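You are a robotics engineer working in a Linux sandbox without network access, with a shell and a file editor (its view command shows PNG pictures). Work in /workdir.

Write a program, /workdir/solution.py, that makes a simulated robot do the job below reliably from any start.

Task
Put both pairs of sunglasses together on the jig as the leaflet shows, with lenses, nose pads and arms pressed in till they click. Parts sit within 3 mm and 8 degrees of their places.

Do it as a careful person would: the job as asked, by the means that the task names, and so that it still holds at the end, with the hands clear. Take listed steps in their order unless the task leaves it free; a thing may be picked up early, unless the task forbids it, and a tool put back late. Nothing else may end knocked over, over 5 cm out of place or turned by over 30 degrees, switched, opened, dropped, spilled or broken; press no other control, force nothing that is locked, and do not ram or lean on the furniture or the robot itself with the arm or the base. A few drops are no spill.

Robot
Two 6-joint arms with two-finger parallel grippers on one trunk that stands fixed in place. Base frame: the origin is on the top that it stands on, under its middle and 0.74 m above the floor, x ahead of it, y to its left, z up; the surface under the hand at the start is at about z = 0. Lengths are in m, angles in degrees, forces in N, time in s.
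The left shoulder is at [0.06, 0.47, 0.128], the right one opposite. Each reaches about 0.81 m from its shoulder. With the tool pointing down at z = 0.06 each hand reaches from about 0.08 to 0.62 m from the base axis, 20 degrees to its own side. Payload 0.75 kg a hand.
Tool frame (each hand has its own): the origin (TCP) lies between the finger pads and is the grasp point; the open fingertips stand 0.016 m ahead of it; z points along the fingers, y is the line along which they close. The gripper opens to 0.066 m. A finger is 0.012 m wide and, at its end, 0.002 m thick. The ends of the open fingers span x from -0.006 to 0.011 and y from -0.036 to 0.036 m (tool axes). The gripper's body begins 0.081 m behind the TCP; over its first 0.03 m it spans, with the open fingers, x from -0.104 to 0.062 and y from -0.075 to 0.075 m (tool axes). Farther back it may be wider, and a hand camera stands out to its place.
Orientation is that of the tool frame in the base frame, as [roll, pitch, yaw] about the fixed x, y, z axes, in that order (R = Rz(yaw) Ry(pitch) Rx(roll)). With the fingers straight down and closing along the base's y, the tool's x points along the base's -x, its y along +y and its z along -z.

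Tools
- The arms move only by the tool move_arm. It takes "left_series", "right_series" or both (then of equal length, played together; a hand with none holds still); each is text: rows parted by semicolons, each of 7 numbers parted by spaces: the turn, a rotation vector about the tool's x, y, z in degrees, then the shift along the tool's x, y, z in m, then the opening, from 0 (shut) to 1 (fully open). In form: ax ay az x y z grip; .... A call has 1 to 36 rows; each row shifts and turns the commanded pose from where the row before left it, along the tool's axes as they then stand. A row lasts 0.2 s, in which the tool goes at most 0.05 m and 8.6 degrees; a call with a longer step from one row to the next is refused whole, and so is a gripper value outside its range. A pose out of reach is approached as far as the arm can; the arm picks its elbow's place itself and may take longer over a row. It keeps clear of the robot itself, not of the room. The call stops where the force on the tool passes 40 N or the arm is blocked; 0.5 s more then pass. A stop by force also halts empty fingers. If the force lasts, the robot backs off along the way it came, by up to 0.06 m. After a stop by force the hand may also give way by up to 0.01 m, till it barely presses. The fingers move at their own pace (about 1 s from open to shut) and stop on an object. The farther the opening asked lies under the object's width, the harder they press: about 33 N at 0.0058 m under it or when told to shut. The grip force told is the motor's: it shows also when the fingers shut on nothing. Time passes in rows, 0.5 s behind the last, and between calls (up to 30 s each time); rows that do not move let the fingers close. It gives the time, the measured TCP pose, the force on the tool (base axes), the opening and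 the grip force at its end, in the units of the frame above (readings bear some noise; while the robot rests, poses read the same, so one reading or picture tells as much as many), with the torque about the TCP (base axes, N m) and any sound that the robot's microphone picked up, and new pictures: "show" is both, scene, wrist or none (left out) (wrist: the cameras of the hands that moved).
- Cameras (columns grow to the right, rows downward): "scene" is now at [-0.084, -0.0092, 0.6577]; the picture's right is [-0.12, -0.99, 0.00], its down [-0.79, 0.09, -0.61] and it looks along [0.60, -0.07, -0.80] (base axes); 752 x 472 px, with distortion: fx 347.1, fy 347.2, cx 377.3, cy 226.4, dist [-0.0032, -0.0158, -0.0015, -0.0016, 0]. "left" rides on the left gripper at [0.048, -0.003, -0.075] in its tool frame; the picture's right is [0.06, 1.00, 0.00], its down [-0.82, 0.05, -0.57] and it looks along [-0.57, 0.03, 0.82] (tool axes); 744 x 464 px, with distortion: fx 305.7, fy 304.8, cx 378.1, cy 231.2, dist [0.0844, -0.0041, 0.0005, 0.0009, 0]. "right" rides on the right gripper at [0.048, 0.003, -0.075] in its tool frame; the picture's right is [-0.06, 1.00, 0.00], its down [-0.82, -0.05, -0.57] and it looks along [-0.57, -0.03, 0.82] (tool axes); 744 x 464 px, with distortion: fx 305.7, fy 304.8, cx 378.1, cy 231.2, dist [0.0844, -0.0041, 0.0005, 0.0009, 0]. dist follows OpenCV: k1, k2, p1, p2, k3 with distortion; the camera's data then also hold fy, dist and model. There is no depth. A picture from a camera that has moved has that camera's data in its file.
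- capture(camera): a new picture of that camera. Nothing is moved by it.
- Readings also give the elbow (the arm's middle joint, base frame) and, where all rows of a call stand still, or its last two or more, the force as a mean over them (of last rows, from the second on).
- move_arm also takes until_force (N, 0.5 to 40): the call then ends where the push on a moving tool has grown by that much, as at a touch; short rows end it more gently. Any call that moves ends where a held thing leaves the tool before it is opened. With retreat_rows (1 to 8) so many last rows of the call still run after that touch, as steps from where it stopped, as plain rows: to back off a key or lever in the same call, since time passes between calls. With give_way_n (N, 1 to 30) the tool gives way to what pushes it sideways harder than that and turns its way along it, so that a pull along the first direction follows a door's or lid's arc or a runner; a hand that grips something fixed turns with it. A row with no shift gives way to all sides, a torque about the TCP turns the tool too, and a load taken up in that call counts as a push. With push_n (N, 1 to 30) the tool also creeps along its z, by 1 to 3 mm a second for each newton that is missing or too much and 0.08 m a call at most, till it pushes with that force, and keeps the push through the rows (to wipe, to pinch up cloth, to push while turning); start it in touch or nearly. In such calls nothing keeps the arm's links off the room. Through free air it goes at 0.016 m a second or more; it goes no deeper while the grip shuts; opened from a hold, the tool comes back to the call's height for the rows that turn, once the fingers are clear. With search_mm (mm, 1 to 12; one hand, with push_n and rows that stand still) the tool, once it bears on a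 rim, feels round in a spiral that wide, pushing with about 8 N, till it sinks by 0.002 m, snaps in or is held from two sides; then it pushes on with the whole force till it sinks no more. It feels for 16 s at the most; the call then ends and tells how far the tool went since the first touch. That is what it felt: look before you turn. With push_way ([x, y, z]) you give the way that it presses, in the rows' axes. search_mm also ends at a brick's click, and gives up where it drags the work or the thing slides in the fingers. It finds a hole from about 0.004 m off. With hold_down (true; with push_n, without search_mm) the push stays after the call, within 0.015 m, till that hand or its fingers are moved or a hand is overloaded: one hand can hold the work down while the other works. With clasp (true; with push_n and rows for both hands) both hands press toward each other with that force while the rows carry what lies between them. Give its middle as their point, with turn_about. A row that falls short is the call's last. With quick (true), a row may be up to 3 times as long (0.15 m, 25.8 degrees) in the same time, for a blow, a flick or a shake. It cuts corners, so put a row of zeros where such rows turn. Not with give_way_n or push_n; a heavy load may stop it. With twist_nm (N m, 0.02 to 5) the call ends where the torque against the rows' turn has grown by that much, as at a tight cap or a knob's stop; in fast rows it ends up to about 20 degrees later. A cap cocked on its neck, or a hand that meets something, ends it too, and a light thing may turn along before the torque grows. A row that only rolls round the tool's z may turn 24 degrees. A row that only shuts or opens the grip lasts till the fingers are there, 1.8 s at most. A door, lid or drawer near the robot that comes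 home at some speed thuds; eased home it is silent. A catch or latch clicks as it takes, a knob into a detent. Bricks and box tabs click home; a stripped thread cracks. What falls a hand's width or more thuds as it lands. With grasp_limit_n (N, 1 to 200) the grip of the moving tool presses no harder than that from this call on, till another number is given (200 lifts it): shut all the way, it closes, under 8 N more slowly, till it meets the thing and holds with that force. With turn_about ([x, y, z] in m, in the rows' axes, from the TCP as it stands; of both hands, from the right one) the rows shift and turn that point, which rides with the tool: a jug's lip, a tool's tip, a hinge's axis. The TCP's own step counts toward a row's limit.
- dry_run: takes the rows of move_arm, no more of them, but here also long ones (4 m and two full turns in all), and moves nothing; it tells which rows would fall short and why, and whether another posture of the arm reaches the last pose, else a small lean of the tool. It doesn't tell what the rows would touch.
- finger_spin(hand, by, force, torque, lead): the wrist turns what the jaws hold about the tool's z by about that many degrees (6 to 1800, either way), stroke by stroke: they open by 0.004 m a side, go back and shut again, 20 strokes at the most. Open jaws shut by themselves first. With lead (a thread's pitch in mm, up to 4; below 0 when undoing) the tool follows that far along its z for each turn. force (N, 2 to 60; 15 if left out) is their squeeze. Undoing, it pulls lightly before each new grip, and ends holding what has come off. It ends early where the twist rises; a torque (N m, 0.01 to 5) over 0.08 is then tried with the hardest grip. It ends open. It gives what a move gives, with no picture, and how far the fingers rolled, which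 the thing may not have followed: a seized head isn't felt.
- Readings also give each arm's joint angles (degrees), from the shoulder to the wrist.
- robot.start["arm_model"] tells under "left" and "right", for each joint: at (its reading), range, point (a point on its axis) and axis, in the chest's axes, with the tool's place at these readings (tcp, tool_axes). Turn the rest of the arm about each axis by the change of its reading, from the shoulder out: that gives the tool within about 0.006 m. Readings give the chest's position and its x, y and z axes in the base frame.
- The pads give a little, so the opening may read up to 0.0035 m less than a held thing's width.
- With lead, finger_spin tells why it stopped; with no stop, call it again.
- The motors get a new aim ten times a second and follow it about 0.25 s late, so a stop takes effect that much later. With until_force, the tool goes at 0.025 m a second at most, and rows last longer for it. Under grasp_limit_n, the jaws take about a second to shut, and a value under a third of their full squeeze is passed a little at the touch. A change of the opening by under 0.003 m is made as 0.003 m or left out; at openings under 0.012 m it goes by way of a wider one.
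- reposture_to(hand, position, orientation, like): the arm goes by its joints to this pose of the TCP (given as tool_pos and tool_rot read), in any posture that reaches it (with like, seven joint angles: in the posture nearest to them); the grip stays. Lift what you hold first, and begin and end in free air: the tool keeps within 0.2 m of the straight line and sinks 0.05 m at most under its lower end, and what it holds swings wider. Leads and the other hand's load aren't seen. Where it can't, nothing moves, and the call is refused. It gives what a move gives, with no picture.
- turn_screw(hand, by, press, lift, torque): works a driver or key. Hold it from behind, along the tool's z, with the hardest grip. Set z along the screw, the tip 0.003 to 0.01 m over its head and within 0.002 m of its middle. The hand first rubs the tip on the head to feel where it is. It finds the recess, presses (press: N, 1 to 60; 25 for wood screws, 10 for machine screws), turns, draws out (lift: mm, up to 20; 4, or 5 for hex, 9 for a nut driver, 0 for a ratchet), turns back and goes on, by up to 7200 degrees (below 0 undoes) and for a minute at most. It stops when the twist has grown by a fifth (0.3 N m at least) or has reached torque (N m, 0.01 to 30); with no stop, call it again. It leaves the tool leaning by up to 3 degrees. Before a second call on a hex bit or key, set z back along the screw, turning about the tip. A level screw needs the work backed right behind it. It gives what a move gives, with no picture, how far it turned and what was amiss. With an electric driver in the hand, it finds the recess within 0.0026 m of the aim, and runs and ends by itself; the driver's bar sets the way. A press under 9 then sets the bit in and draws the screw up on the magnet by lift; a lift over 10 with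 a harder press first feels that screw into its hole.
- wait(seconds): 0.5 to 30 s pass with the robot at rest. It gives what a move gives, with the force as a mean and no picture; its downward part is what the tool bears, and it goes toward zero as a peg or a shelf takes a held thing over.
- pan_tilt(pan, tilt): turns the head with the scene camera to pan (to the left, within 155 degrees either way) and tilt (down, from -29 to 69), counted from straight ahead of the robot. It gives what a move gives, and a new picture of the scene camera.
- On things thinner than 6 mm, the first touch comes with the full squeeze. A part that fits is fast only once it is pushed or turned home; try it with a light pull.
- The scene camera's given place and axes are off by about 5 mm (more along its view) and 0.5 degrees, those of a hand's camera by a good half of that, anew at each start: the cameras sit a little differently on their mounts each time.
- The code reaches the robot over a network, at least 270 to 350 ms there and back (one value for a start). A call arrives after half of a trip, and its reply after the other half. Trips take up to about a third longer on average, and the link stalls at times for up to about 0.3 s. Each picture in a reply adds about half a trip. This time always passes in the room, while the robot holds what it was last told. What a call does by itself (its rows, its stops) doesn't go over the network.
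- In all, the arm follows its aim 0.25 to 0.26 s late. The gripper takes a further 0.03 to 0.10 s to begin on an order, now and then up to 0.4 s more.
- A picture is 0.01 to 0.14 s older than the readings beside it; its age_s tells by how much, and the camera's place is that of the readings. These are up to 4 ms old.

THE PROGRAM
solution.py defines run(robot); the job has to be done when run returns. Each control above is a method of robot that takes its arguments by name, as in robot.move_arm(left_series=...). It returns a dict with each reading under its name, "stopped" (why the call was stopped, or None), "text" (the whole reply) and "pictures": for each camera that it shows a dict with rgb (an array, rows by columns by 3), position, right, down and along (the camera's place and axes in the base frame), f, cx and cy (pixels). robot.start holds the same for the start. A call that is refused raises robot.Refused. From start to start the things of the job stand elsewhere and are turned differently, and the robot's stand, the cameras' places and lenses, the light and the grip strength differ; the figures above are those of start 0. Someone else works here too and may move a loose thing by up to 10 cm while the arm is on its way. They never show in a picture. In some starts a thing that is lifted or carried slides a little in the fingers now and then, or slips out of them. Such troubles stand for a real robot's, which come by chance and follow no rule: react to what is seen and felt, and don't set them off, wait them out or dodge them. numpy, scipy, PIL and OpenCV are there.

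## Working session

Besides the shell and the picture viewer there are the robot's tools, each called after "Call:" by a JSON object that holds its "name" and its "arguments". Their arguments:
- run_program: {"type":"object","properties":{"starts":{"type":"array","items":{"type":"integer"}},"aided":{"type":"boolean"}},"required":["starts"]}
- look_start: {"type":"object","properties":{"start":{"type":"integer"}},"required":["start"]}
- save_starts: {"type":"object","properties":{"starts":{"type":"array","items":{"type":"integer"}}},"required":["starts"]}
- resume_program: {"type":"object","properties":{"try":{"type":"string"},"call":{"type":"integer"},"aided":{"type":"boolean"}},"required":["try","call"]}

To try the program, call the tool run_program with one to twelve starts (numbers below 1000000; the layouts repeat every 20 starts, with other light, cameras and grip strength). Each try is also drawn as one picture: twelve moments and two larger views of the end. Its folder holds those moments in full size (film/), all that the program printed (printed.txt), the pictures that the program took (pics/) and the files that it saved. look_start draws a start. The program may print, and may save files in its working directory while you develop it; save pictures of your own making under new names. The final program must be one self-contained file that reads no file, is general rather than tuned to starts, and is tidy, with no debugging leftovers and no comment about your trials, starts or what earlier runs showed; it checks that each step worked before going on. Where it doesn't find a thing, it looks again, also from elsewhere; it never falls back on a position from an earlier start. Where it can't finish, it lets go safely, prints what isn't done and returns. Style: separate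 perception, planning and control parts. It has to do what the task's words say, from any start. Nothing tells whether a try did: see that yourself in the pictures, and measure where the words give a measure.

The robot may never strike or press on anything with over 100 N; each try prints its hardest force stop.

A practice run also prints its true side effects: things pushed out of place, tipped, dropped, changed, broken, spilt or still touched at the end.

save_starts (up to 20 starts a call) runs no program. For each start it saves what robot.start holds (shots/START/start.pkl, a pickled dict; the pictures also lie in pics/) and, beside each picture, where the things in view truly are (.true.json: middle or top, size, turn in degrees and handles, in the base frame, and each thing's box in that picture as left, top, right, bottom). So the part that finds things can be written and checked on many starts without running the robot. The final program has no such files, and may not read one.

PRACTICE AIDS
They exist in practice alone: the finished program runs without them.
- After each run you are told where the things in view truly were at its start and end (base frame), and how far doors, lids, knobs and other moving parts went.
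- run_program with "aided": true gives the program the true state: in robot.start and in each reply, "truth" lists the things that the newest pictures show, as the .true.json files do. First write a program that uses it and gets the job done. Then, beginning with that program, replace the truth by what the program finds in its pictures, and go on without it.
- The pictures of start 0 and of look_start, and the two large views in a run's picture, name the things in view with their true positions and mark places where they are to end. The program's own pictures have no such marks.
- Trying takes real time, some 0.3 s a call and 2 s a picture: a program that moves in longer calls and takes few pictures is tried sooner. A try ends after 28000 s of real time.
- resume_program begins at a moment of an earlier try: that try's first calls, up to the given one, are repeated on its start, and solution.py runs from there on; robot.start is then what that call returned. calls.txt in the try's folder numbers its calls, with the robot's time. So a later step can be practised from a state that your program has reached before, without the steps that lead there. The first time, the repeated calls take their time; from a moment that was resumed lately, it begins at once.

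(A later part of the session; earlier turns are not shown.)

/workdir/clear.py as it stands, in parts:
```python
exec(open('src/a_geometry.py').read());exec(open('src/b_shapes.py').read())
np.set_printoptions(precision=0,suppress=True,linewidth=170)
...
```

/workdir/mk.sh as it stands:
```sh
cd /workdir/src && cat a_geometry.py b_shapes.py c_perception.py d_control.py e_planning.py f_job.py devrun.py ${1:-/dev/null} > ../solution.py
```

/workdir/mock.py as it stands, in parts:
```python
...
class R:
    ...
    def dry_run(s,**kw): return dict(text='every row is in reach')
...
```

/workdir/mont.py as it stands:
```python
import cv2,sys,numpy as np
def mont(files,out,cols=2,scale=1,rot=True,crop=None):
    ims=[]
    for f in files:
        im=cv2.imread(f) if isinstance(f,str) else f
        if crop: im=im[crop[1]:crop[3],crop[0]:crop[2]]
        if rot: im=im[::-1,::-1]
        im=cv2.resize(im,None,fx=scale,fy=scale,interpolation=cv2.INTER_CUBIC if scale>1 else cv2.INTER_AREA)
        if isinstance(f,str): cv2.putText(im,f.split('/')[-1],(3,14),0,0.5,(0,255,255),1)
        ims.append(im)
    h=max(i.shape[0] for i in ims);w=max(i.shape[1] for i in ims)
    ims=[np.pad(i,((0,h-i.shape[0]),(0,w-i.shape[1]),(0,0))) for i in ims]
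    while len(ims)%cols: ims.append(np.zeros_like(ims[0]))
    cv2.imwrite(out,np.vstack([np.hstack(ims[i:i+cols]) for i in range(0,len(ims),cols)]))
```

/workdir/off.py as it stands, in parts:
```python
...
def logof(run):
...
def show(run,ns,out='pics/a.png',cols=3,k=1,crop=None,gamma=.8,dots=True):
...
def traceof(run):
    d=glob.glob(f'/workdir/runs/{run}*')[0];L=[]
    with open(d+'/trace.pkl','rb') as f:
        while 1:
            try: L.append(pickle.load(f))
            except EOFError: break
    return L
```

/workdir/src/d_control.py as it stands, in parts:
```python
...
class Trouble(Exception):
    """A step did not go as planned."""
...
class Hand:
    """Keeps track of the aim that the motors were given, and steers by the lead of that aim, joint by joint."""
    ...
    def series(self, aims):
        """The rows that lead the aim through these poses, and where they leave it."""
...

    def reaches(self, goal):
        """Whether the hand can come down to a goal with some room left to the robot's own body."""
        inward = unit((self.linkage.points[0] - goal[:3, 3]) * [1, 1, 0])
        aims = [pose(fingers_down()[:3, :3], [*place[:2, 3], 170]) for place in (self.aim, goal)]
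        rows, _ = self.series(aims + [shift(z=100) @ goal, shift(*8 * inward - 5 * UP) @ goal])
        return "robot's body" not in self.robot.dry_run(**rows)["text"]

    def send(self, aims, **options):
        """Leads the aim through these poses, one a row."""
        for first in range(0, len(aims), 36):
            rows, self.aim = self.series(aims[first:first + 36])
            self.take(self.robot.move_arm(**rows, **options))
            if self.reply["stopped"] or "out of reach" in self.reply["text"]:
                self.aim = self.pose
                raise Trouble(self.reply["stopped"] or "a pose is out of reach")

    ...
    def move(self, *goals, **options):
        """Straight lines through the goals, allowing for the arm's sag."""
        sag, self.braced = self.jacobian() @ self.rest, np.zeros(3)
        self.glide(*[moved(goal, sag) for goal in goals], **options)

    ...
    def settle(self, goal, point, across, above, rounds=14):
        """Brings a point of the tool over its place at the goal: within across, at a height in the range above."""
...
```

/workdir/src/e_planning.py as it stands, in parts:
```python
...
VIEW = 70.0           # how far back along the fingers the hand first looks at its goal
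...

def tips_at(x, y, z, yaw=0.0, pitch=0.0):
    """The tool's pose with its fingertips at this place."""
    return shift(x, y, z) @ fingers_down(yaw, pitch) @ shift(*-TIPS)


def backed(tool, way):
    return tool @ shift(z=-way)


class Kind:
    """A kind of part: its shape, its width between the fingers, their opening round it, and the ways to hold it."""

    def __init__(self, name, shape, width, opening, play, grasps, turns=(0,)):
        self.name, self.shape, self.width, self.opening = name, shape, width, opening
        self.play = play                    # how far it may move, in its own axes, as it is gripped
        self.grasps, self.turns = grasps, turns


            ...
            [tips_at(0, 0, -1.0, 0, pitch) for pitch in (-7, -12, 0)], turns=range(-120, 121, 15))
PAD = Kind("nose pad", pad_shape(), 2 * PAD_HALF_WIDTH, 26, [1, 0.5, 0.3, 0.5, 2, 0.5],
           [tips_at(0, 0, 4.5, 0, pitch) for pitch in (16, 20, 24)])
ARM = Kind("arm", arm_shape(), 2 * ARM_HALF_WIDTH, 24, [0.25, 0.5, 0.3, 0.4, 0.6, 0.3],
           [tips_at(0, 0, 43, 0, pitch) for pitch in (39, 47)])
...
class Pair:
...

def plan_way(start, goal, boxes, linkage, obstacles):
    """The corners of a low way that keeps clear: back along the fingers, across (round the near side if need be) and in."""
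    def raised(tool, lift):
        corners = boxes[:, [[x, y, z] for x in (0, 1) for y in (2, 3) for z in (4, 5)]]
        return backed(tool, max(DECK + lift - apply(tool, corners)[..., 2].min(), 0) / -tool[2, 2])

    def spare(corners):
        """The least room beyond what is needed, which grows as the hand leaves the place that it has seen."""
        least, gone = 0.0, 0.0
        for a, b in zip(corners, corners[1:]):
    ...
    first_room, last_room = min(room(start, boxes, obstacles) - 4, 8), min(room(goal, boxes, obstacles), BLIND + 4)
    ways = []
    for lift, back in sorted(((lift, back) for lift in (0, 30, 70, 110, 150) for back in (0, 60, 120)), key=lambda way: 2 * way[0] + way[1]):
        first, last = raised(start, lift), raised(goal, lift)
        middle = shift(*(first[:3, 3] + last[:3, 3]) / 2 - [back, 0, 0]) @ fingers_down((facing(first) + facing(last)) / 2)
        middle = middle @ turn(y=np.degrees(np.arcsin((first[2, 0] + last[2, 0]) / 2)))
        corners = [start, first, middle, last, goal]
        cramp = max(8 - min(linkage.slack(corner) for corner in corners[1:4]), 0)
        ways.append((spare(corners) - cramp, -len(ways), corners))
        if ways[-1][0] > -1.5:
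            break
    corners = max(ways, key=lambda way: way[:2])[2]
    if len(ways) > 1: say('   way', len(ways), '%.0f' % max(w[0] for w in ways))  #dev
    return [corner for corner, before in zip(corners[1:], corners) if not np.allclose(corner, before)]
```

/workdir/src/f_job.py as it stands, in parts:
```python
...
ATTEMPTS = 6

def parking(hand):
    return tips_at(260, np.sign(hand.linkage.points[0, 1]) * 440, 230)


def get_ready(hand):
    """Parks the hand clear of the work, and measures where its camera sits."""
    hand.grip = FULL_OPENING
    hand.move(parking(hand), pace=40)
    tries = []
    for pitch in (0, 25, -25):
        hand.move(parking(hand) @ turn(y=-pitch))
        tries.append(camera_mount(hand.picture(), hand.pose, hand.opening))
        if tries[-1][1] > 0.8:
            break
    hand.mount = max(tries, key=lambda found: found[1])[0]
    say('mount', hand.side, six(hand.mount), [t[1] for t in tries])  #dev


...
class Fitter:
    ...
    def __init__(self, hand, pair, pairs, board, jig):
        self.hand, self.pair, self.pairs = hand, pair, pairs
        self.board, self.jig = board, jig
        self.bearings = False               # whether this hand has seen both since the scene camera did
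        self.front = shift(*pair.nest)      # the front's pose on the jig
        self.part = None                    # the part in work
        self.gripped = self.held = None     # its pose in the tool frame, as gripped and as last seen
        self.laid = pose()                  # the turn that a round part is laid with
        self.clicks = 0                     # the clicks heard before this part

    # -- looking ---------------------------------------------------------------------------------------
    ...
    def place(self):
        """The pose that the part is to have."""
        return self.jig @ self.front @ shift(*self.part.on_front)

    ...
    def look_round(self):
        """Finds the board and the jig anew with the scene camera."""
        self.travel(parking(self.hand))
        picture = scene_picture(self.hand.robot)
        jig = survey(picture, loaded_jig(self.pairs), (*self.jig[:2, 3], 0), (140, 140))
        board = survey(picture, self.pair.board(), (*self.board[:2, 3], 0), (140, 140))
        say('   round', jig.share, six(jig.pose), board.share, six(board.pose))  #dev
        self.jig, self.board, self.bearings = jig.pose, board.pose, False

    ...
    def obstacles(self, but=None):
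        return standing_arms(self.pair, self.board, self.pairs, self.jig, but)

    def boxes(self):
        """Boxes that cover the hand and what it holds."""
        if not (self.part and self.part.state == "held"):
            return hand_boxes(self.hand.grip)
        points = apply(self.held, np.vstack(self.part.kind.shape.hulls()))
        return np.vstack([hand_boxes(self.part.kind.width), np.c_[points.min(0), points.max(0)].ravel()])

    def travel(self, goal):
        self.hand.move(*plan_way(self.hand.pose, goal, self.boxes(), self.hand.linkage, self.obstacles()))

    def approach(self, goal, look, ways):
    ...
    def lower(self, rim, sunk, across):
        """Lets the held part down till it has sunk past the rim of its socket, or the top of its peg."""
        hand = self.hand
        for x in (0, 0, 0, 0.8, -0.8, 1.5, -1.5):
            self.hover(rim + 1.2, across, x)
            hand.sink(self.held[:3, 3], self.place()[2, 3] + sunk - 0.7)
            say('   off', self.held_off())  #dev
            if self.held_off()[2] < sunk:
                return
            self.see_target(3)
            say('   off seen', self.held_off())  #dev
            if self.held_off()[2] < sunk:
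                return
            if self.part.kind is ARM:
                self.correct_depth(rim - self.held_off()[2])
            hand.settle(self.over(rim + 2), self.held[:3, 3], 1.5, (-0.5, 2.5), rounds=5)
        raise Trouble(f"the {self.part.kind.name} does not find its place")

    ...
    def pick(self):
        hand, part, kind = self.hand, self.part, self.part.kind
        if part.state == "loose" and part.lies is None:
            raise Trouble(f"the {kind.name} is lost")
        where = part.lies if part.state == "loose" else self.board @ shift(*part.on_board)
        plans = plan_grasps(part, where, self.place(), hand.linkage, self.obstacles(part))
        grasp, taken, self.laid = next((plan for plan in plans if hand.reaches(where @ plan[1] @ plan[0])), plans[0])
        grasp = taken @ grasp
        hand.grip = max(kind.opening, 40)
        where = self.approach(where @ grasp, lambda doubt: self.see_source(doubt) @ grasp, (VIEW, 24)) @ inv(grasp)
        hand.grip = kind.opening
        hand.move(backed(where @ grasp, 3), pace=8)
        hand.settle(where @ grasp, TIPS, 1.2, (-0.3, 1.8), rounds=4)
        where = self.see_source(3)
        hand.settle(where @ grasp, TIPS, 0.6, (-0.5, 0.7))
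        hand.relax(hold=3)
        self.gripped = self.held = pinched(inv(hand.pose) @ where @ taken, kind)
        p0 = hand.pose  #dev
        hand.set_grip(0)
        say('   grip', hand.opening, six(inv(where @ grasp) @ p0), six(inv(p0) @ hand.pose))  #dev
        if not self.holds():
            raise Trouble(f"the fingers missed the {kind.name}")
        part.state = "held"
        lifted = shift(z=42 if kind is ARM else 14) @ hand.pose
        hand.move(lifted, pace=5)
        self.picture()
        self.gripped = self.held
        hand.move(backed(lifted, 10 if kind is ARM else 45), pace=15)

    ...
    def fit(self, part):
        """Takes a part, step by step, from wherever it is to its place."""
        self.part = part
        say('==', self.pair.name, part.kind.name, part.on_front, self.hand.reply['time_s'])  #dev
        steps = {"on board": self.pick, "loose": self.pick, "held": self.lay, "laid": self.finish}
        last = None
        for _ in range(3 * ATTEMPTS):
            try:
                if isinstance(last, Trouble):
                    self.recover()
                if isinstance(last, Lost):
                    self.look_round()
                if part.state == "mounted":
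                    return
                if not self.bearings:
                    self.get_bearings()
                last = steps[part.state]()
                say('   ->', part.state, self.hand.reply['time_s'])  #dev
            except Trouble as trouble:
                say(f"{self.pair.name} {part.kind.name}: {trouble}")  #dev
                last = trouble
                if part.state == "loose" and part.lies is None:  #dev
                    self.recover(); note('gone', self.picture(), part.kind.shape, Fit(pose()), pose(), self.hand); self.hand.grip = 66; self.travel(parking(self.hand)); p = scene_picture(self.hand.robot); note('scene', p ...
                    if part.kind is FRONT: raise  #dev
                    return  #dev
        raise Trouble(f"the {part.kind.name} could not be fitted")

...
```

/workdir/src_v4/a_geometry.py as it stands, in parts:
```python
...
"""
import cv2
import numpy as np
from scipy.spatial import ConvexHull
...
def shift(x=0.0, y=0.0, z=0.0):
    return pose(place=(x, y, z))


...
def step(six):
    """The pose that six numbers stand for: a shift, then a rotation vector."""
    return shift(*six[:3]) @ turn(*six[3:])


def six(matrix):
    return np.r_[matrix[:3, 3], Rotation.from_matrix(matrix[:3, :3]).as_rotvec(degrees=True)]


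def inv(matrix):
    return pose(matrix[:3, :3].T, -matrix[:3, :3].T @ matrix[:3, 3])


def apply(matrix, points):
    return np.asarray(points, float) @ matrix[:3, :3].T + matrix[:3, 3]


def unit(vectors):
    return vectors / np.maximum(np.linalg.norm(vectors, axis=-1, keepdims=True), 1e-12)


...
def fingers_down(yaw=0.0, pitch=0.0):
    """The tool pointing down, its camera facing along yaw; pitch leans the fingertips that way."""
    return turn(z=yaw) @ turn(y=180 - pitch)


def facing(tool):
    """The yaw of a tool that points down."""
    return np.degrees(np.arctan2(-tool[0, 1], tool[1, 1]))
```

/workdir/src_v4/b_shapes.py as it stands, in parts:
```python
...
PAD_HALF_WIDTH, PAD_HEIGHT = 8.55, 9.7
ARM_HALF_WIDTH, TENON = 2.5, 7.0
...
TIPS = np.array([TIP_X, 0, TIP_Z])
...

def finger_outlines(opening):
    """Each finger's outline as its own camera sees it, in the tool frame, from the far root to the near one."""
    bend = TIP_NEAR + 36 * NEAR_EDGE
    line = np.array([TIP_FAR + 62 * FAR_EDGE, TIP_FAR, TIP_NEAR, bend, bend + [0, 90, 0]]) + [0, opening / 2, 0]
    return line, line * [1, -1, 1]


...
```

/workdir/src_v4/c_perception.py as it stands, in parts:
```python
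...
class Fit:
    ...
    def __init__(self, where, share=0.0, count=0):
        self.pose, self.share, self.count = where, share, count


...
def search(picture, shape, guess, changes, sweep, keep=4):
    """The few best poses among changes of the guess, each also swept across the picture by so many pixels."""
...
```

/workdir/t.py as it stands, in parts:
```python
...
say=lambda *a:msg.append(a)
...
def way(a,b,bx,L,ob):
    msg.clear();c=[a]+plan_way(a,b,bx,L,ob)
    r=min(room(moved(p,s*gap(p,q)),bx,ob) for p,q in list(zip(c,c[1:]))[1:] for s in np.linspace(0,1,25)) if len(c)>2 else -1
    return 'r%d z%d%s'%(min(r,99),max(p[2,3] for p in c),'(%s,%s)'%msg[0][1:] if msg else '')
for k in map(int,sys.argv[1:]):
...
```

View /workdir/pics/a.png

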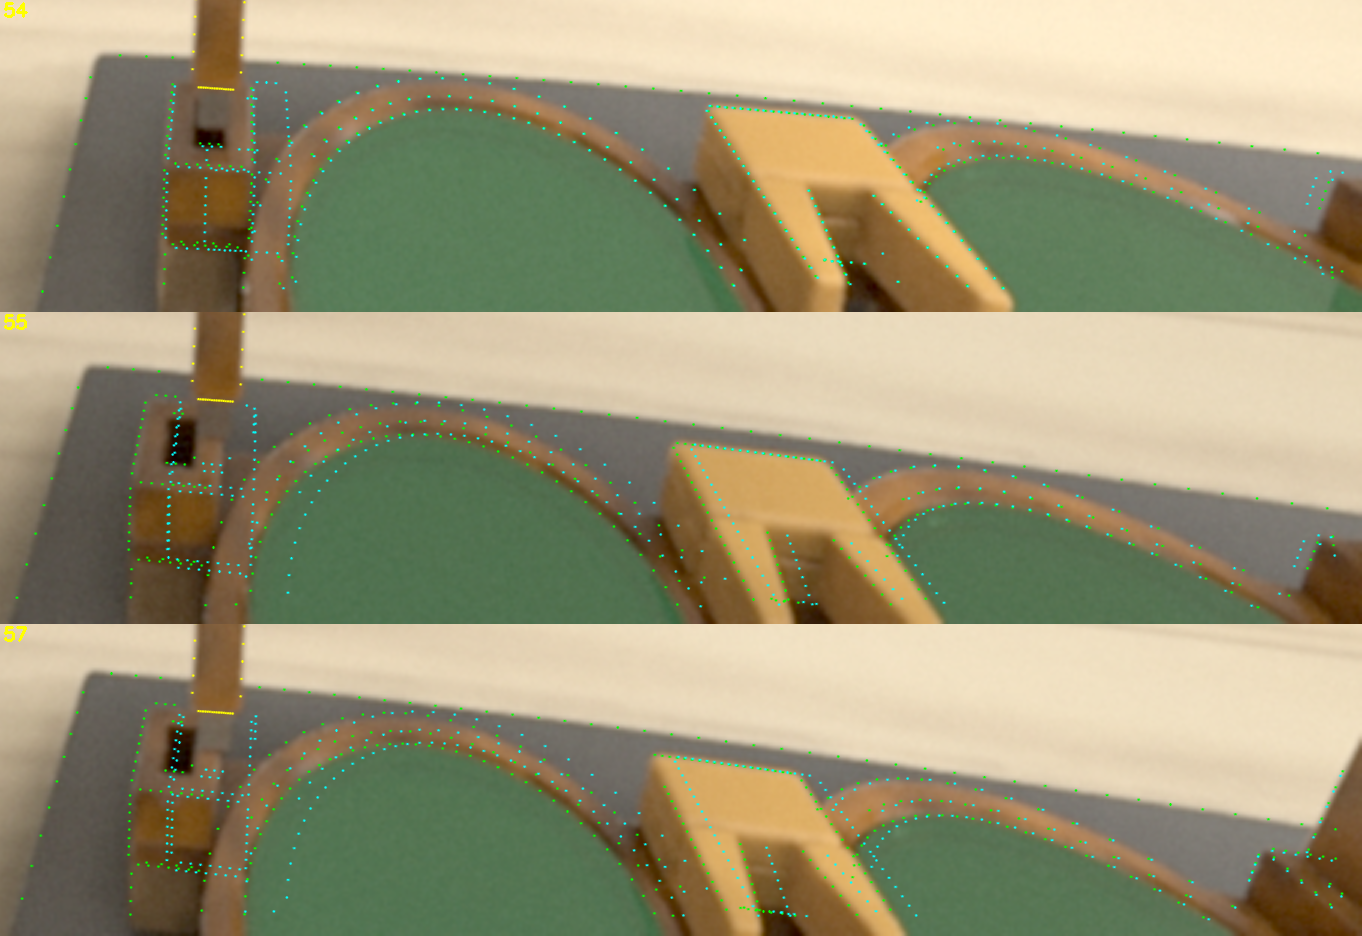

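```bash
cd /workdir && python -c "
from off import *
for r in ('037_start112','037_start108','033_start1'):
  L=logof(r);print(r,[(e['n'],'%.0e'%abs(e['pose'][:3,:3]@e['pose'][:3,:3].T-np.eye(3)).max()) for e in L if e['name']=='jig'][::5])
"; sec(){ awk -v t="$2" '/^==/{p=($NF+0>=t && $NF+0<t+1)} p' runs/037_start$1/dev.txt; }; sec 108 1002 | cut -c1-200 | head -20; sec 104 371 | cut -c1-330 | head -20; sec 109 2485 | cut -c1-330 | head -5
```

```text
037_start112 [(1, '4e-15'), (11, '1e-12'), (20, '2e-10'), (30, '6e-08'), (43, '1e-05'), (52, '3e-03'), (57, '9e-02'), (62, '2e-01'), (66, '3e-15'), (78, '8e-14'), (87, '2e-12'), (96, '6e-10'), (105, '2e-09'), (114, '4e-07')]
037_start108 [(1, '8e-15'), (11, '1e-12'), (20, '3e-10'), (30, '7e-09'), (39, '5e-07'), (48, '1e-04'), (57, '3e-02'), (67, '9e-14'), (72, '2e-11'), (81, '6e-09'), (90, '1e-06'), (104, '4e-05')]
033_start1 [(1, '1e-14'), (11, '4e-13'), (20, '4e-12'), (29, '3e-11'), (38, '9e-10'), (47, '8e-09'), (56, '7e-08'), (65, '2e-06'), (70, '2e-06'), (80, '4e-14'), (89, '5e-13'), (98, '1e-11'), (107, '4e-10'), (116, '1e-09'), (125, '3e-09')]
== coral nose pad [11.   0.   4.9] 1002.3
   plan [14.34  2.    0.    0.  ]
   way 4 0
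   92 board  0.93 404 [-15.01   2.21  -7.93  -0.83   2.79   1.36]
   92 part   1.00  87 [ 0.37  0.02  0.02 -0.04  0.08  0.04]
   93 board  0.92 319 [ 2.88 -3.5   1.6  -0.16  0.19 -0.8 ]
   93 part   1.00  92 [ 0.11 -0.02 -0.06 -0.04  0.07 -0.09]
   settle 3 6s [-0.2   0.92] 2.95 [-0.72  1.05  0.4 ] [ 0.08 -0.45]
   94 board  0.53  95 [ 2.09  0.05  0.66 -0.04 -0.19 -0.43]
   94 part   0.18  16 [-0.01 -0.31  0.01  0.07 -0.03 -0.01]
   94 loose  0.50  34 [ 8.03 -6.6  -6.42 -4.77 -2.47 -1.06]
coral nose pad: the nose pad is not where it was
   95 gone   0.00   0 [0. 0. 0. 0. 0. 0.]
   96 scene  0.00   0 [0. 0. 0. 0. 0. 0.]
== tortoiseshell arm [ 13.05 -65.55   3.55] 371.4
   plan [19.  1.  0.  0.]
   way 2 0
   37 board  0.96 349 [ 4.54 -1.14  4.22 -0.27 -0.61  0.52]
   37 part   0.97 136 [ 0.31 -0.11  0.12 -0.02  0.46 -0.33]
   38 board  0.84 265 [-2.03  2.12 -1.51  0.41  0.21 -0.01]
   38 part   0.90 131 [-0.17 -0.35  0.09 -0.19 -0.26  0.5 ]
   settle 3 7s [0.47 0.42] 1.55 [-0.08  0.47  0.05] [-0.25 -0.01]
   39 board  0.80 231 [-2.07  0.3  -0.85  0.16  0.24 -0.35]
   39 part   0.99 113 [ 0.51 -0.22  0.06 -0.16  0.64  0.84]
   settle 2 4s [ 0.38 -0.13] 0.45 [ 0.17 -0.02 -0.07] [-0.08  0.01]
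   grip 4.1000000000000005 [-0.08  0.54 -0.59 -0.11  0.    0.02] [ 0.11  0.1   0.34 -0.03  0.01 -0.19]
   40 held   1.00 126 [-0.22  0.05  0.03 -0.05  0.51  0.03]
   -> held 401.7
!! 405.6 None ["left hand out of reach, approached as far as the arm can: row 15 (row 15: the arm would meet the robot's body; short by 0.027 m and 0.0 degrees)"]
tortoiseshell arm: a pose is out of reach
!! 410.3 None ["left hand out of reach, approached as far as the arm can: row 1 (row 1: the arm would meet the robot's body; short by 0.018 m and 3.0 degrees)"]
tortoiseshell arm: a pose is out of reach
!! 415.0 None ["left hand out of reach, approached as far as the arm can: row 1 (row 1: the arm would meet the robot's body; short by 0.016 m and 3.0 degrees)"]
tortoiseshell arm: a pose is out of reach
== coral arm [13.05 65.55  3.55] 2485.4
   plan [19.  1.  0.  0.]
  181 board  0.91 303 [-2.64  1.16 -5.02  0.36 -0.77  0.55]
  181 part   0.91 133 [ 0.1   0.1   0.11  0.04  0.34 -0.1 ]
!! 2492.3 None ["right hand out of reach, approached as far as the arm can: row 2 (row 2: the arm can't take that pose from this posture; short by 0.015 m and 1.0 degrees)"]
```

```bash
cd /workdir && python -c "
from off import *
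show('037_start108',[93,94,95],cols=2,k=1)
L=logof('037_start108')
for e in L:
  if e['n'] in(92,93,94,95) and e['name'] in('board','gone'): print(e['n'],e['opening'],'%.0e'%abs(e['pose'][:3,:3]@e['pose'][:3,:3].T-np.eye(3)).max(),six(e['tool']),[(t['name'],t.get('centre'),t.get('yaw'),t.get('tilt')) for t in e['truth'] if 'white' in t['name'] or 'coral parts' in t['name']])
"
```

```text
92 40.0 1e-09 [ 246.4  -413.4   109.6    10.53  153.68    2.94] [('white nose pad', [0.27, -0.417, 0.025], -97.0, 0), ('coral parts board', [0.263, -0.416, 0.022], -97.0, 0)]
93 40.0 3e-09 [ 256.7  -408.6    62.1     8.62  156.19    2.52] [('white nose pad', [0.27, -0.417, 0.025], -97.0, 0), ('coral parts board', [0.263, -0.416, 0.022], -97.0, 0)]
94 26.3 3e-09 [ 268.4  -416.6    41.6    10.41  155.92    1.34] [('white nose pad', [0.271, -0.42, 0.028], -91.0, 57), ('coral parts board', [0.264, -0.413, 0.022], -97.0, 0)]
95 33.0 0e+00 [ 248.9  -416.3    85.5    11.36  155.67    2.29] [('white nose pad', [0.27, -0.429, 0.019], 117.0, 90), ('coral parts board', [0.264, -0.413, 0.022], -97.0, 0)]
```

View /workdir/pics/a.png

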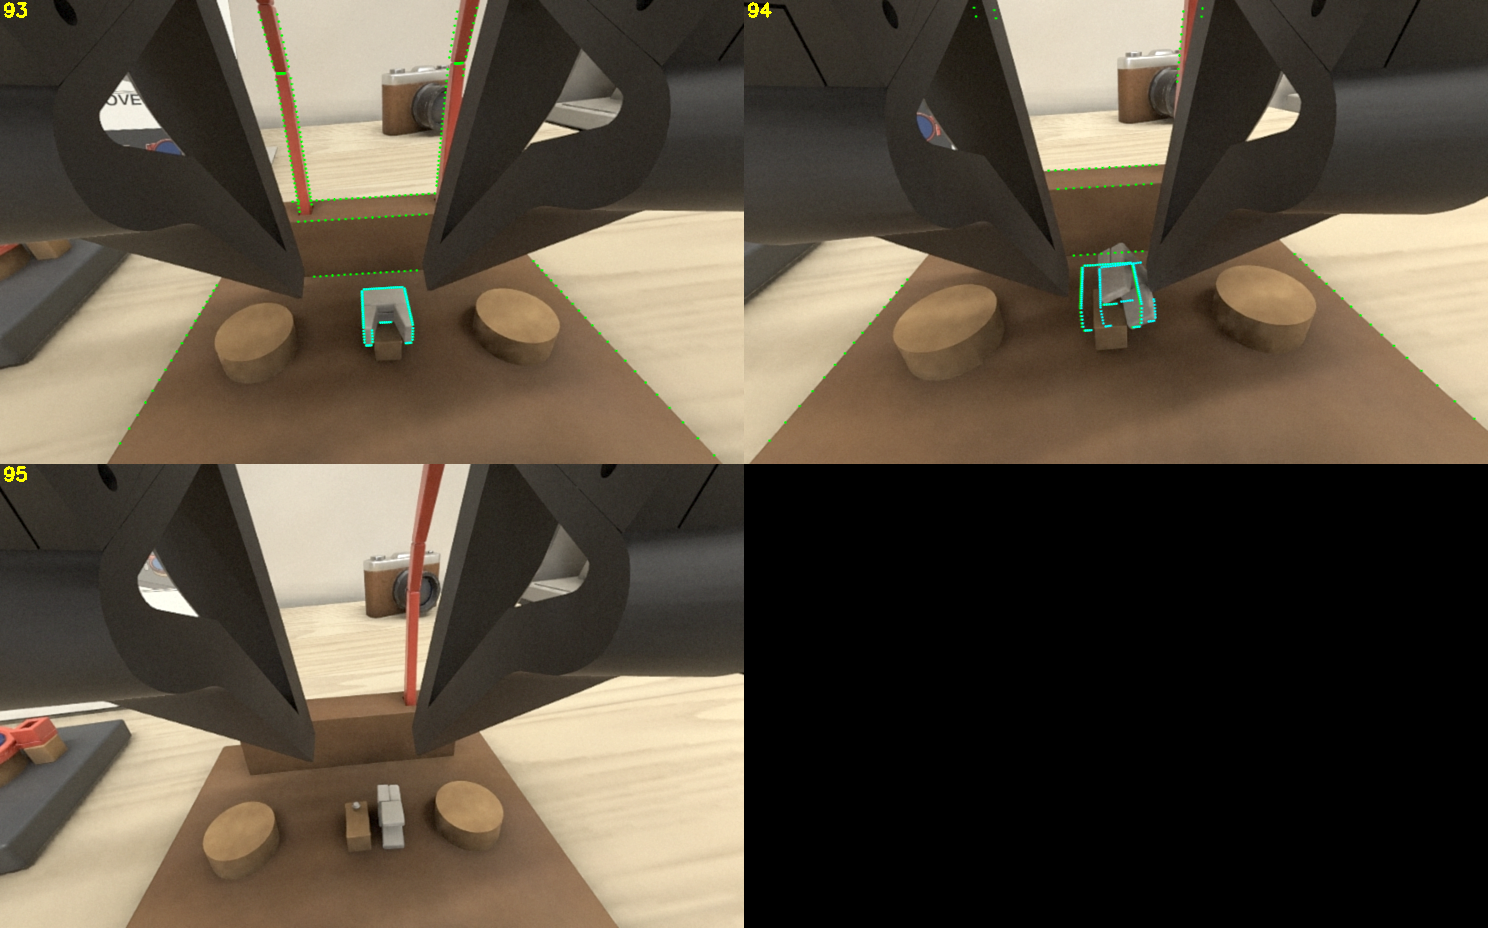

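```bash
cd /workdir && python -c "
from off import *
T=traceof('037_start108');L=logof('037_start108')
e=[e for e in L if e['n']==93 and e['name']=='part'][0];t0=e['time']
for t in T:
  if t0-6<t['t']<t0+12 and t['side']=='right': print(t['t'],apply(inv(e['pose'])@t['pose'],TIPS),apply(inv(e['pose'])@t['aim'],TIPS),t['force'],t['opening'],t['joints'][[0,1,3,4,5,6]],t['rest'][1:3])
"
```

```text
1008.6 [-21.88   2.97  75.03] [-20.61   0.76  74.52] [0.1 1.2 2.2] 40.0 [ 29.2 -45.5 153.2 -15.7  50.1  44.8] [ 0.2  -0.29]
1009.8 [-21.85   2.77  74.94] [-20.61   0.76  74.52] [0.78 0.74 1.57] 40.0 [ 29.2 -45.5 153.3 -15.8  50.1  44.8] [ 0.2  -0.29]
1011.5 [-11.5    7.15  28.7 ] [-11.49   4.21  26.08] [0.5 0.2 2.2] 40.0 [ 27.1 -34.5 157.4 -17.   36.7  45.3] [ 0.2  -0.29]
1012.8 [-11.74   7.17  27.38] [-11.49   4.21  26.08] [-0.68  0.51  1.48] 40.0 [ 27.1 -34.3 157.5 -17.   36.6  45.3] [ 0.2  -0.29]
1014.6 [0.49 0.56 9.62] [0.07 0.9  8.12] [-2.8 -3.   7.3] 26.8 [ 23.2 -27.9 158.  -18.7  30.3  45.2] [ 0.2  -0.29]
1016.2 [ 0.18 -1.96  3.56] [ 0.29 -2.33  2.99] [-0.46 -2.08  3.04] 26.3 [ 23.3 -26.4 158.4 -20.5  29.2  47.6] [ 0.2  -0.29]
1017.8 [ 2.26 -0.46  7.82] [ 3.74  0.49 10.14] [ 2.22 -0.55 -0.39] 26.3 [ 23.4 -27.5 158.4 -20.8  29.1  47.8] [ 0.16 -0.33]
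1019.4 [ 1.79 -1.21  5.11] [-0.04 -1.58  3.7 ] [ 0.09 -1.59  3.61] 26.3 [ 23.4 -26.9 158.6 -21.2  28.8  48. ] [ 0.13 -0.38]
1021.0 [ 1.45 -0.1   7.49] [ 0.59 -0.24  8.48] [ 3.84 -0.37 -0.43] 26.3 [ 23.4 -27.7 158.7 -20.5  28.8  47.3] [ 0.1  -0.45]
1022.2 [ 1.36 -0.24  7.39] [ 0.59 -0.24  8.48] [ 3.85 -0.05 -0.53] 26.3 [ 23.4 -27.7 158.7 -20.5  28.8  47.3] [ 0.08 -0.45]
1023.9 [ 2.02 -1.16  7.95] [ 3.62 -2.48  9.34] [ 1.5  1.7 -0.8] 26.0 [ 23.2 -27.8 158.7 -20.8  28.8  47.8] [ 0.08 -0.45]
```

```bash
cd /workdir && cat > src/exp.py <<'E'
def run(robot):
    h=Hand(robot,'left');g=Hand(robot,'right');get_ready(h);get_ready(g)
    def dry(h,*poses):
        return robot.dry_run(**h.series(poses)[0])['text']
    for hh,y in((h,-80),(h,50),(g,-120)):
      for pitch in (30,39,47):
        for dz in (0,30,70):
            out=[]
            for x in range(150,260,15):
                t=dry(hh,tips_at(300,y,200,0,0),tips_at(x,y,76+dz,0,pitch))
                out.append('x' if 'body' in t else 's' if 'short' in t else '.')
            print(hh.side,y,pitch,dz,''.join(out),end=' | ')
        print()
E
sh mk.sh exp.py
```

```text
(no output)
```

Call:
{"name": "run_program", "arguments": {"starts": [4], "aided": true}}

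```text
start 4: the program ran to its end; ended at 93 s after 222 calls; force stops 0; side effects: none; picture: runs/038_start4/film.png
truly, at the start (base frame, m): tortoiseshell sunglasses front middle [0.104, 0.225, 0.026], turned -89.0 degrees; coral sunglasses front middle [0.258, -0.427, 0.026], turned -86.0 degrees; green lens middle [0.166, 0.276, 0.023], turned -89.0 degrees; green lens middle [0.167, 0.176, 0.023], turned -89.0 degrees; orange nose pad middle [0.166, 0.226, 0.025], turned -89.0 degrees; tortoiseshell sunglasses arm middle [0.21, 0.261, 0.08], turned -89.0 degrees; tortoiseshell sunglasses arm middle [0.211, 0.191, 0.08], turned -89.0 degrees; blue lens middle [0.317, -0.373, 0.023], turned -86.0 degrees; blue lens middle [0.325, -0.472, 0.023], turned -86.0 degrees; white nose pad middle [0.32, -0.422, 0.025], turned -86.0 degrees; coral sunglasses arm middle [0.362, -0.384, 0.08], turned -86.0 degrees; coral sunglasses arm middle [0.367, -0.454, 0.08], turned -86.0 degrees; leaflet middle [0.469, -0.03, 0.133], turned -78.0 degrees; sunglasses jig middle [0.2, -0.1, 0.018], turned -90.0 degrees; tortoiseshell parts board middle [0.159, 0.226, 0.022], turned -89.0 degrees; coral parts board middle [0.313, -0.423, 0.022], turned -86.0 degrees
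truly, at the end (base frame, m): tortoiseshell sunglasses front middle [0.104, 0.225, 0.026], turned -89.0 degrees; coral sunglasses front middle [0.258, -0.427, 0.026], turned -86.0 degrees; green lens middle [0.166, 0.276, 0.023], turned -89.0 degrees; green lens middle [0.167, 0.176, 0.023], turned -89.0 degrees; orange nose pad middle [0.166, 0.226, 0.025], turned -89.0 degrees; tortoiseshell sunglasses arm middle [0.21, 0.261, 0.08], turned -89.0 degrees; tortoiseshell sunglasses arm middle [0.211, 0.191, 0.08], turned -89.0 degrees; blue lens middle [0.317, -0.373, 0.023], turned -86.0 degrees; blue lens middle [0.325, -0.472, 0.023], turned -86.0 degrees; white nose pad middle [0.32, -0.422, 0.025], turned -86.0 degrees; coral sunglasses arm middle [0.362, -0.384, 0.08], turned -86.0 degrees; coral sunglasses arm middle [0.367, -0.454, 0.08], turned -86.0 degrees; coral parts board middle [0.313, -0.423, 0.022], turned -86.0 degrees; succulent middle [0.5, 0.4, 0.053], turned -75.0 degrees; tortoiseshell parts board middle [0.159, 0.226, 0.022], turned -89.0 degrees; camera middle [0.51, -0.57, 0.044], turned -75.0 degrees
left -80 30 0 ssssssss | left -80 30 30 ssssssss | left -80 30 70 ssssssss | 
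left -80 39 0 ssssssss | left -80 39 30 ssssssss | left -80 39 70 ssssssss | 
left -80 47 0 ssssssss | left -80 47 30 ssssssss | left -80 47 70 ssssssss | 
left 50 30 0 ........ | left 50 30 30 ........ | left 50 30 70 ........ | 
left 50 39 0 ........ | left 50 39 30 ........ | left 50 39 70 ........ | 
left 50 47 0 ........ | left 50 47 30 ........ | left 50 47 70 ........ | 
right -120 30 0 ........ | right -120 30 30 ........ | right -120 30 70 ........ | 
right -120 39 0 ........ | right -120 39 30 ........ | right -120 39 70 ........ | 
right -120 47 0 ........ | right -120 47 30 ........ | right -120 47 70 ........ |
```

```bash
cd /workdir && python -c "
from off import *
T=traceof('037_start104')
for t in T:
  if 400<t['t']<422 and t['side']=='left': print(t['t'],apply(t['pose'],TIPS),apply(t['aim'],TIPS),t['joints'][[0,1,3,4,5,6]])
"; cat > src/exp.py <<'E'
def run(robot):
    h=Hand(robot,'left');g=Hand(robot,'right');get_ready(h);get_ready(g)
    def dry(h,*poses):
        return robot.dry_run(**h.series(poses)[0])['text']
    for y in(-80,-20):
      for pitch in (30,39,47):
        for dz in (0,30,70):
            out=[]
            for x in range(150,260,15):
                t=dry(h,tips_at(300,y,100,0,30),tips_at(x,y,76+dz,0,pitch))
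                out.append('x' if 'body' in t else 's' if 'short' in t else '.')
            print(y,pitch,dz,''.join(out),end=' | ')
        print()
    print(dry(h,tips_at(300,-80,100,0,30),tips_at(150,-80,76,0,47),tips_at(140,-80,76,0,47),tips_at(300,-80,100,0,30)))
E
sh mk.sh exp.py
```

```text
400.2 [226.72 185.4   97.76] [225.5  183.02 102.56] [ 89.3  -1.4 131.1 -58.1  65.2 119.2]
401.7 [219.64 186.19 104.67] [217.83 183.2  108.99] [ 90.8  -2.5 130.7 -57.   66.9 118.4]
405.6 [165.88 -53.85 107.08] [157.57 -82.15 107.78] [ 96.6  38.2  67.7 -51.5  83.4 103.1]
406.6 [165.88 -53.84 107.08] [165.94 -53.89 107.8 ] [ 96.6  38.2  67.7 -51.5  83.4 103.1]
408.2 [165.79 -54.35 130.76] [165.85 -53.87 147.77] [ 96.6  38.   63.6 -51.4  87.2  98.4]
409.3 [165.36 -53.87 127.63] [165.85 -53.87 147.77] [ 96.6  38.3  63.6 -51.1  87.3  98.4]
410.3 [165.47 -54.   125.34] [157.51 -82.18 108.13] [ 96.6  38.6  63.6 -51.1  87.3  98.4]
411.3 [165.44 -54.02 125.13] [165.53 -53.97 126.07] [ 96.6  38.6  63.6 -51.1  87.3  98.4]
412.9 [165.29 -54.53 150.28] [165.44 -54.02 165.83] [ 96.6  38.6  58.7 -51.   91.3  93.1]
413.9 [164.66 -54.26 147.36] [165.44 -54.02 165.83] [ 96.6  38.9  58.7 -50.9  91.4  93. ]
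415.0 [163.89 -59.11 136.99] [157.52 -82.1  108.14] [ 96.6  39.5  59.4 -50.7  89.5  95.7]
416.1 [163.45 -59.36 133.55] [163.95 -59.09 137.71] [ 96.6  39.5  60.  -50.6  88.9  95.9]
417.7 [163.17 -59.86 154.99] [163.47 -59.33 174.25] [ 96.6  39.6  55.9 -50.6  92.1  91. ]
418.8 [162.85 -59.88 152.37] [163.47 -59.33 174.25] [ 96.6  39.9  55.6 -50.4  92.4  90.8]
419.8 [162.28 -64.46 139.5 ] [157.57 -82.17 108.15] [ 96.6  39.9  57.8 -50.3  89.3  95. ]
420.8 [162.28 -64.38 139.1 ] [162.27 -64.43 140.28] [ 96.6  40.   57.9 -50.3  89.3  95. ]
```

Call:
{"name": "run_program", "arguments": {"starts": [4], "aided": true}}

```text
start 4: the program ran to its end; ended at 66 s after 151 calls; force stops 0; side effects: none; picture: runs/039_start4/film.png
truly, at the start (base frame, m): tortoiseshell sunglasses front middle [0.104, 0.225, 0.026], turned -89.0 degrees; coral sunglasses front middle [0.258, -0.427, 0.026], turned -86.0 degrees; green lens middle [0.166, 0.276, 0.023], turned -89.0 degrees; green lens middle [0.167, 0.176, 0.023], turned -89.0 degrees; orange nose pad middle [0.166, 0.226, 0.025], turned -89.0 degrees; tortoiseshell sunglasses arm middle [0.21, 0.261, 0.08], turned -89.0 degrees; tortoiseshell sunglasses arm middle [0.211, 0.191, 0.08], turned -89.0 degrees; blue lens middle [0.317, -0.373, 0.023], turned -86.0 degrees; blue lens middle [0.325, -0.472, 0.023], turned -86.0 degrees; white nose pad middle [0.32, -0.422, 0.025], turned -86.0 degrees; coral sunglasses arm middle [0.362, -0.384, 0.08], turned -86.0 degrees; coral sunglasses arm middle [0.367, -0.454, 0.08], turned -86.0 degrees; leaflet middle [0.469, -0.03, 0.133], turned -78.0 degrees; sunglasses jig middle [0.2, -0.1, 0.018], turned -90.0 degrees; tortoiseshell parts board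 middle [0.159, 0.226, 0.022], turned -89.0 degrees; coral parts board middle [0.313, -0.423, 0.022], turned -86.0 degrees
truly, at the end (base frame, m): tortoiseshell sunglasses front middle [0.104, 0.225, 0.026], turned -89.0 degrees; coral sunglasses front middle [0.258, -0.427, 0.026], turned -86.0 degrees; green lens middle [0.166, 0.276, 0.023], turned -89.0 degrees; green lens middle [0.167, 0.176, 0.023], turned -89.0 degrees; orange nose pad middle [0.166, 0.226, 0.025], turned -89.0 degrees; tortoiseshell sunglasses arm middle [0.21, 0.261, 0.08], turned -89.0 degrees; tortoiseshell sunglasses arm middle [0.211, 0.191, 0.08], turned -89.0 degrees; blue lens middle [0.317, -0.373, 0.023], turned -86.0 degrees; blue lens middle [0.325, -0.472, 0.023], turned -86.0 degrees; white nose pad middle [0.32, -0.422, 0.025], turned -86.0 degrees; coral sunglasses arm middle [0.362, -0.384, 0.08], turned -86.0 degrees; coral sunglasses arm middle [0.367, -0.454, 0.08], turned -86.0 degrees; coral parts board middle [0.313, -0.423, 0.022], turned -86.0 degrees; succulent middle [0.5, 0.4, 0.053], turned -75.0 degrees; tortoiseshell parts board middle [0.159, 0.226, 0.022], turned -89.0 degrees; camera middle [0.51, -0.57, 0.044], turned -75.0 degrees
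-80 30 0 ........ | -80 30 30 ........ | -80 30 70 ........ | 
-80 39 0 ........ | -80 39 30 ........ | -80 39 70 ........ | 
-80 47 0 x....... | -80 47 30 x....... | -80 47 70 ........ | 
-20 30 0 ........ | -20 30 30 ........ | -20 30 70 ........ | 
-20 39 0 ........ | -20 39 30 ........ | -20 39 70 ........ | 
-20 47 0 x....... | -20 47 30 ........ | -20 47 70 ........ | 
left hand would fall short: row 2, 3 (row 2: the arm would meet the robot's body; short by 0.013 m and 1.0 degrees; another posture of the arm reaches the last pose)
```

```bash
cd /workdir && python - <<'E'
p='src/c_perception.py';s=open(p).read()
s=s.replace('''        self.pose, self.share, self.count = where, share, count''','''        self.pose, self.share, self.count = step(six(where)), share, count      # made rigid, or rounding errors grow''')
open(p,'w').write(s)
p='src/d_control.py';s=open(p).read()
a=s.index('    def reaches(self');b=s.index('    def send(self')
s=s[:a]+'''    def falls_short(self, aims):
        """At which of these poses, taken in turn, the arm would fall short."""
        found = re.search(r"fall short: row ([\\d, ]+)", self.robot.dry_run(**self.series(aims)[0])["text"])
        return [int(row) - 1 for row in re.findall(r"\\d+", found[1])] if found else []

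    def reaches(self, goal, back):
        """Whether the hand can come in to a goal from so far back, with some room left to the robot's own body."""
        nearer = shift(*6 * unit((self.linkage.points[0] - goal[:3, 3]) * [1, 1, 0]) - [6, 0, 4]) @ goal
        way = [self.parking, shift(z=40) @ backed(goal, back), backed(nearer, back), nearer]
        return max(self.falls_short(way), default=0) < 2

'''+s[b:]
s=s.replace('''        self.clicks = 0
''','''        self.parking = tips_at(260, np.sign(self.linkage.points[0, 1]) * 440, 230)
        self.clicks = 0
''')
open(p,'w').write(s)
p='src/a_geometry.py';s=open(p).read()
s=s.replace('import cv2\n','import re\n\nimport cv2\n')
s=s.replace('''def facing(tool):''','''def backed(tool, way):
    """The tool drawn back along its fingers."""
    return tool @ shift(z=-way)


def facing(tool):''')
open(p,'w').write(s)
p='src/e_planning.py';s=open(p).read()
a=s.index('def tips_at');b=s.index('class Kind')
s=s[:a]+s[b:]
s=s.replace('2 * PAD_HALF_WIDTH, 26','2 * PAD_HALF_WIDTH, 36').replace('2 * ARM_HALF_WIDTH, 24','2 * ARM_HALF_WIDTH, 36')
s=s.replace('''def plan_way(start, goal, boxes, linkage, obstacles):
    """The corners of a low way that keeps clear: back along the fingers, across (round the near side if need be) and in."""''','''def plan_ways(start, goal, boxes, linkage, obstacles):
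    """Ways that keep clear, the lowest first: back along the fingers, across (round the near side if need be) and in."""''')
a=s.index('        ways.append((spare');
s=s[:a]+'''        worth = spare(corners) - cramp
        corners = [corner for corner, before in zip(corners[1:], corners) if not np.allclose(corner, before)]
        if worth > -1.5:
            yield corners
        else:
            ways.append((worth, corners))
    say('   way %.0f' % max([w[0] for w in ways] + [-99]))  #dev
    yield from (corners for _, corners in sorted(ways, key=lambda way: -way[0])[:4])


'''
open(p,'w').write(s)
p='src/b_shapes.py';s=open(p).read()
s=s.replace('''def finger_outlines(opening):''','''def tips_at(x, y, z, yaw=0.0, pitch=0.0):
    """The tool's pose with its fingertips at this place."""
    return shift(x, y, z) @ fingers_down(yaw, pitch) @ shift(*-TIPS)


def finger_outlines(opening):''')
open(p,'w').write(s)
p='src/f_job.py';s=open(p).read()
a=s.index('def parking');b=s.index('def get_ready')
s=s[:a]+s[b:]
s=s.replace('parking(self.hand)','self.hand.parking').replace('parking(hand)','hand.parking')
s=s.replace('''        self.hand.move(*plan_way(self.hand.pose, goal, self.boxes(), self.hand.linkage, self.obstacles()))
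''','''        hand = self.hand
        for corners in plan_ways(hand.pose, goal, self.boxes(), hand.linkage, self.obstacles()):
            if not hand.falls_short(corners):
                return hand.move(*corners)
        raise Trouble("there is no way to a pose")
''')
s=s.replace('''        grasp, taken, self.laid = next((plan for plan in plans if hand.reaches(where @ plan[1] @ plan[0])), plans[0])
        grasp = taken @ grasp
        hand.grip = max(kind.opening, 40)
''','''        for grasp, taken, self.laid in plans[:20] + plans[:1]:
            if hand.reaches(where @ taken @ grasp, VIEW) and hand.reaches(self.place() @ self.laid @ grasp, VIEW):
                break
        grasp = taken @ grasp
        hand.grip = kind.opening
''')
s=s.replace('''        hand.grip = kind.opening
        hand.move(backed(where @ grasp, 3), pace=8)
''','''        hand.move(backed(where @ grasp, 15), pace=8)
        hand.settle(backed(where @ grasp, 15), TIPS, 1.5, (-3, 4), rounds=3)
        hand.move(backed(where @ grasp, 3), pace=5)
''')
s=s.replace('''        last = None
        for _ in range(3 * ATTEMPTS):
''','''        last, troubles = None, 0
        for _ in range(3 * ATTEMPTS):
            troubles += isinstance(last, Trouble)  #dev
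            if troubles > 3: break  #dev
''')
open(p,'w').write(s)
E
sed -i 's/plan_way(a,b,bx,L,ob)/next(plan_ways(a,b,bx,L,ob))/; s/(%s,%s)/(%s)/; s/msg\[0\]\[1:\]/msg[0][0][7:]/' t.py; python t.py 4 11; sh mk.sh; python mock.py 4; python mock.py 3 0.05 2 | tail -3
```

```text
layout 4
   f m19 y-89/-89 f70 r35 z205 f55 r60 z99 | l m13 y-105/75 f70 r27 z103 f55 r59 z99 | l m13 y105/-89 f70 r27 z185 f55 r17 z152(-6) | n m14 y0/0 f70 r39 z104 f55 r54 z105 | a m19 y0/0 f70 r30 z114 f0 r44 z120 | a m19 y0/0 f70 r27 z124 f0 r86 z121
   f m19 y-89/-89 f70 r35 z205 f95 r39 z139 | l m13 y105/-89 f70 r20 z103 f55 r39 z99 | l m13 y-105/119 f70 r27 z185 f55 r30 z192 | n m14 y0/0 f70 r20 z104 f55 r34 z105 | a m16 y0/0 f70 r40 z114 f0 r33 z120 | a m19 y0/0 f70 r28 z124 f0 r85 z121
5s
layout 11
   f m19 y-89/-89 f70 r35 z205 f55 r47 z99 | l m13 y-105/89 f70 r27 z103 f55 r54 z99 | l m13 y105/-89 f70 r27 z225 f55 r61 z232 | n m14 y0/0 f70 r50 z104 f55 r80 z105 | a m19 y0/0 f70 r36 z114 f0 r44 z120 | a m19 y0/0 f70 r28 z148 f0 r86 z121
   f m17 y89/89 f70 r34 z205 f55 r30 z117 | l m13 y105/-89 f70 r27 z103 f55 r39 z99 | l m12 y-105/-59 f70 r27 z185 f55 r61 z232 | n m14 y0/0 f70 r34 z104 f55 r34 z105 | a m15 y0/0 f70 r40 z114 f0 r33 z120 | a m19 y0/0 f70 r28 z148 f0 r86 z121
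6s
m m m m m m m m m m m m
calls 1279 time 2165
m m m m m m m m m m m m
calls 1565 time 2620
```

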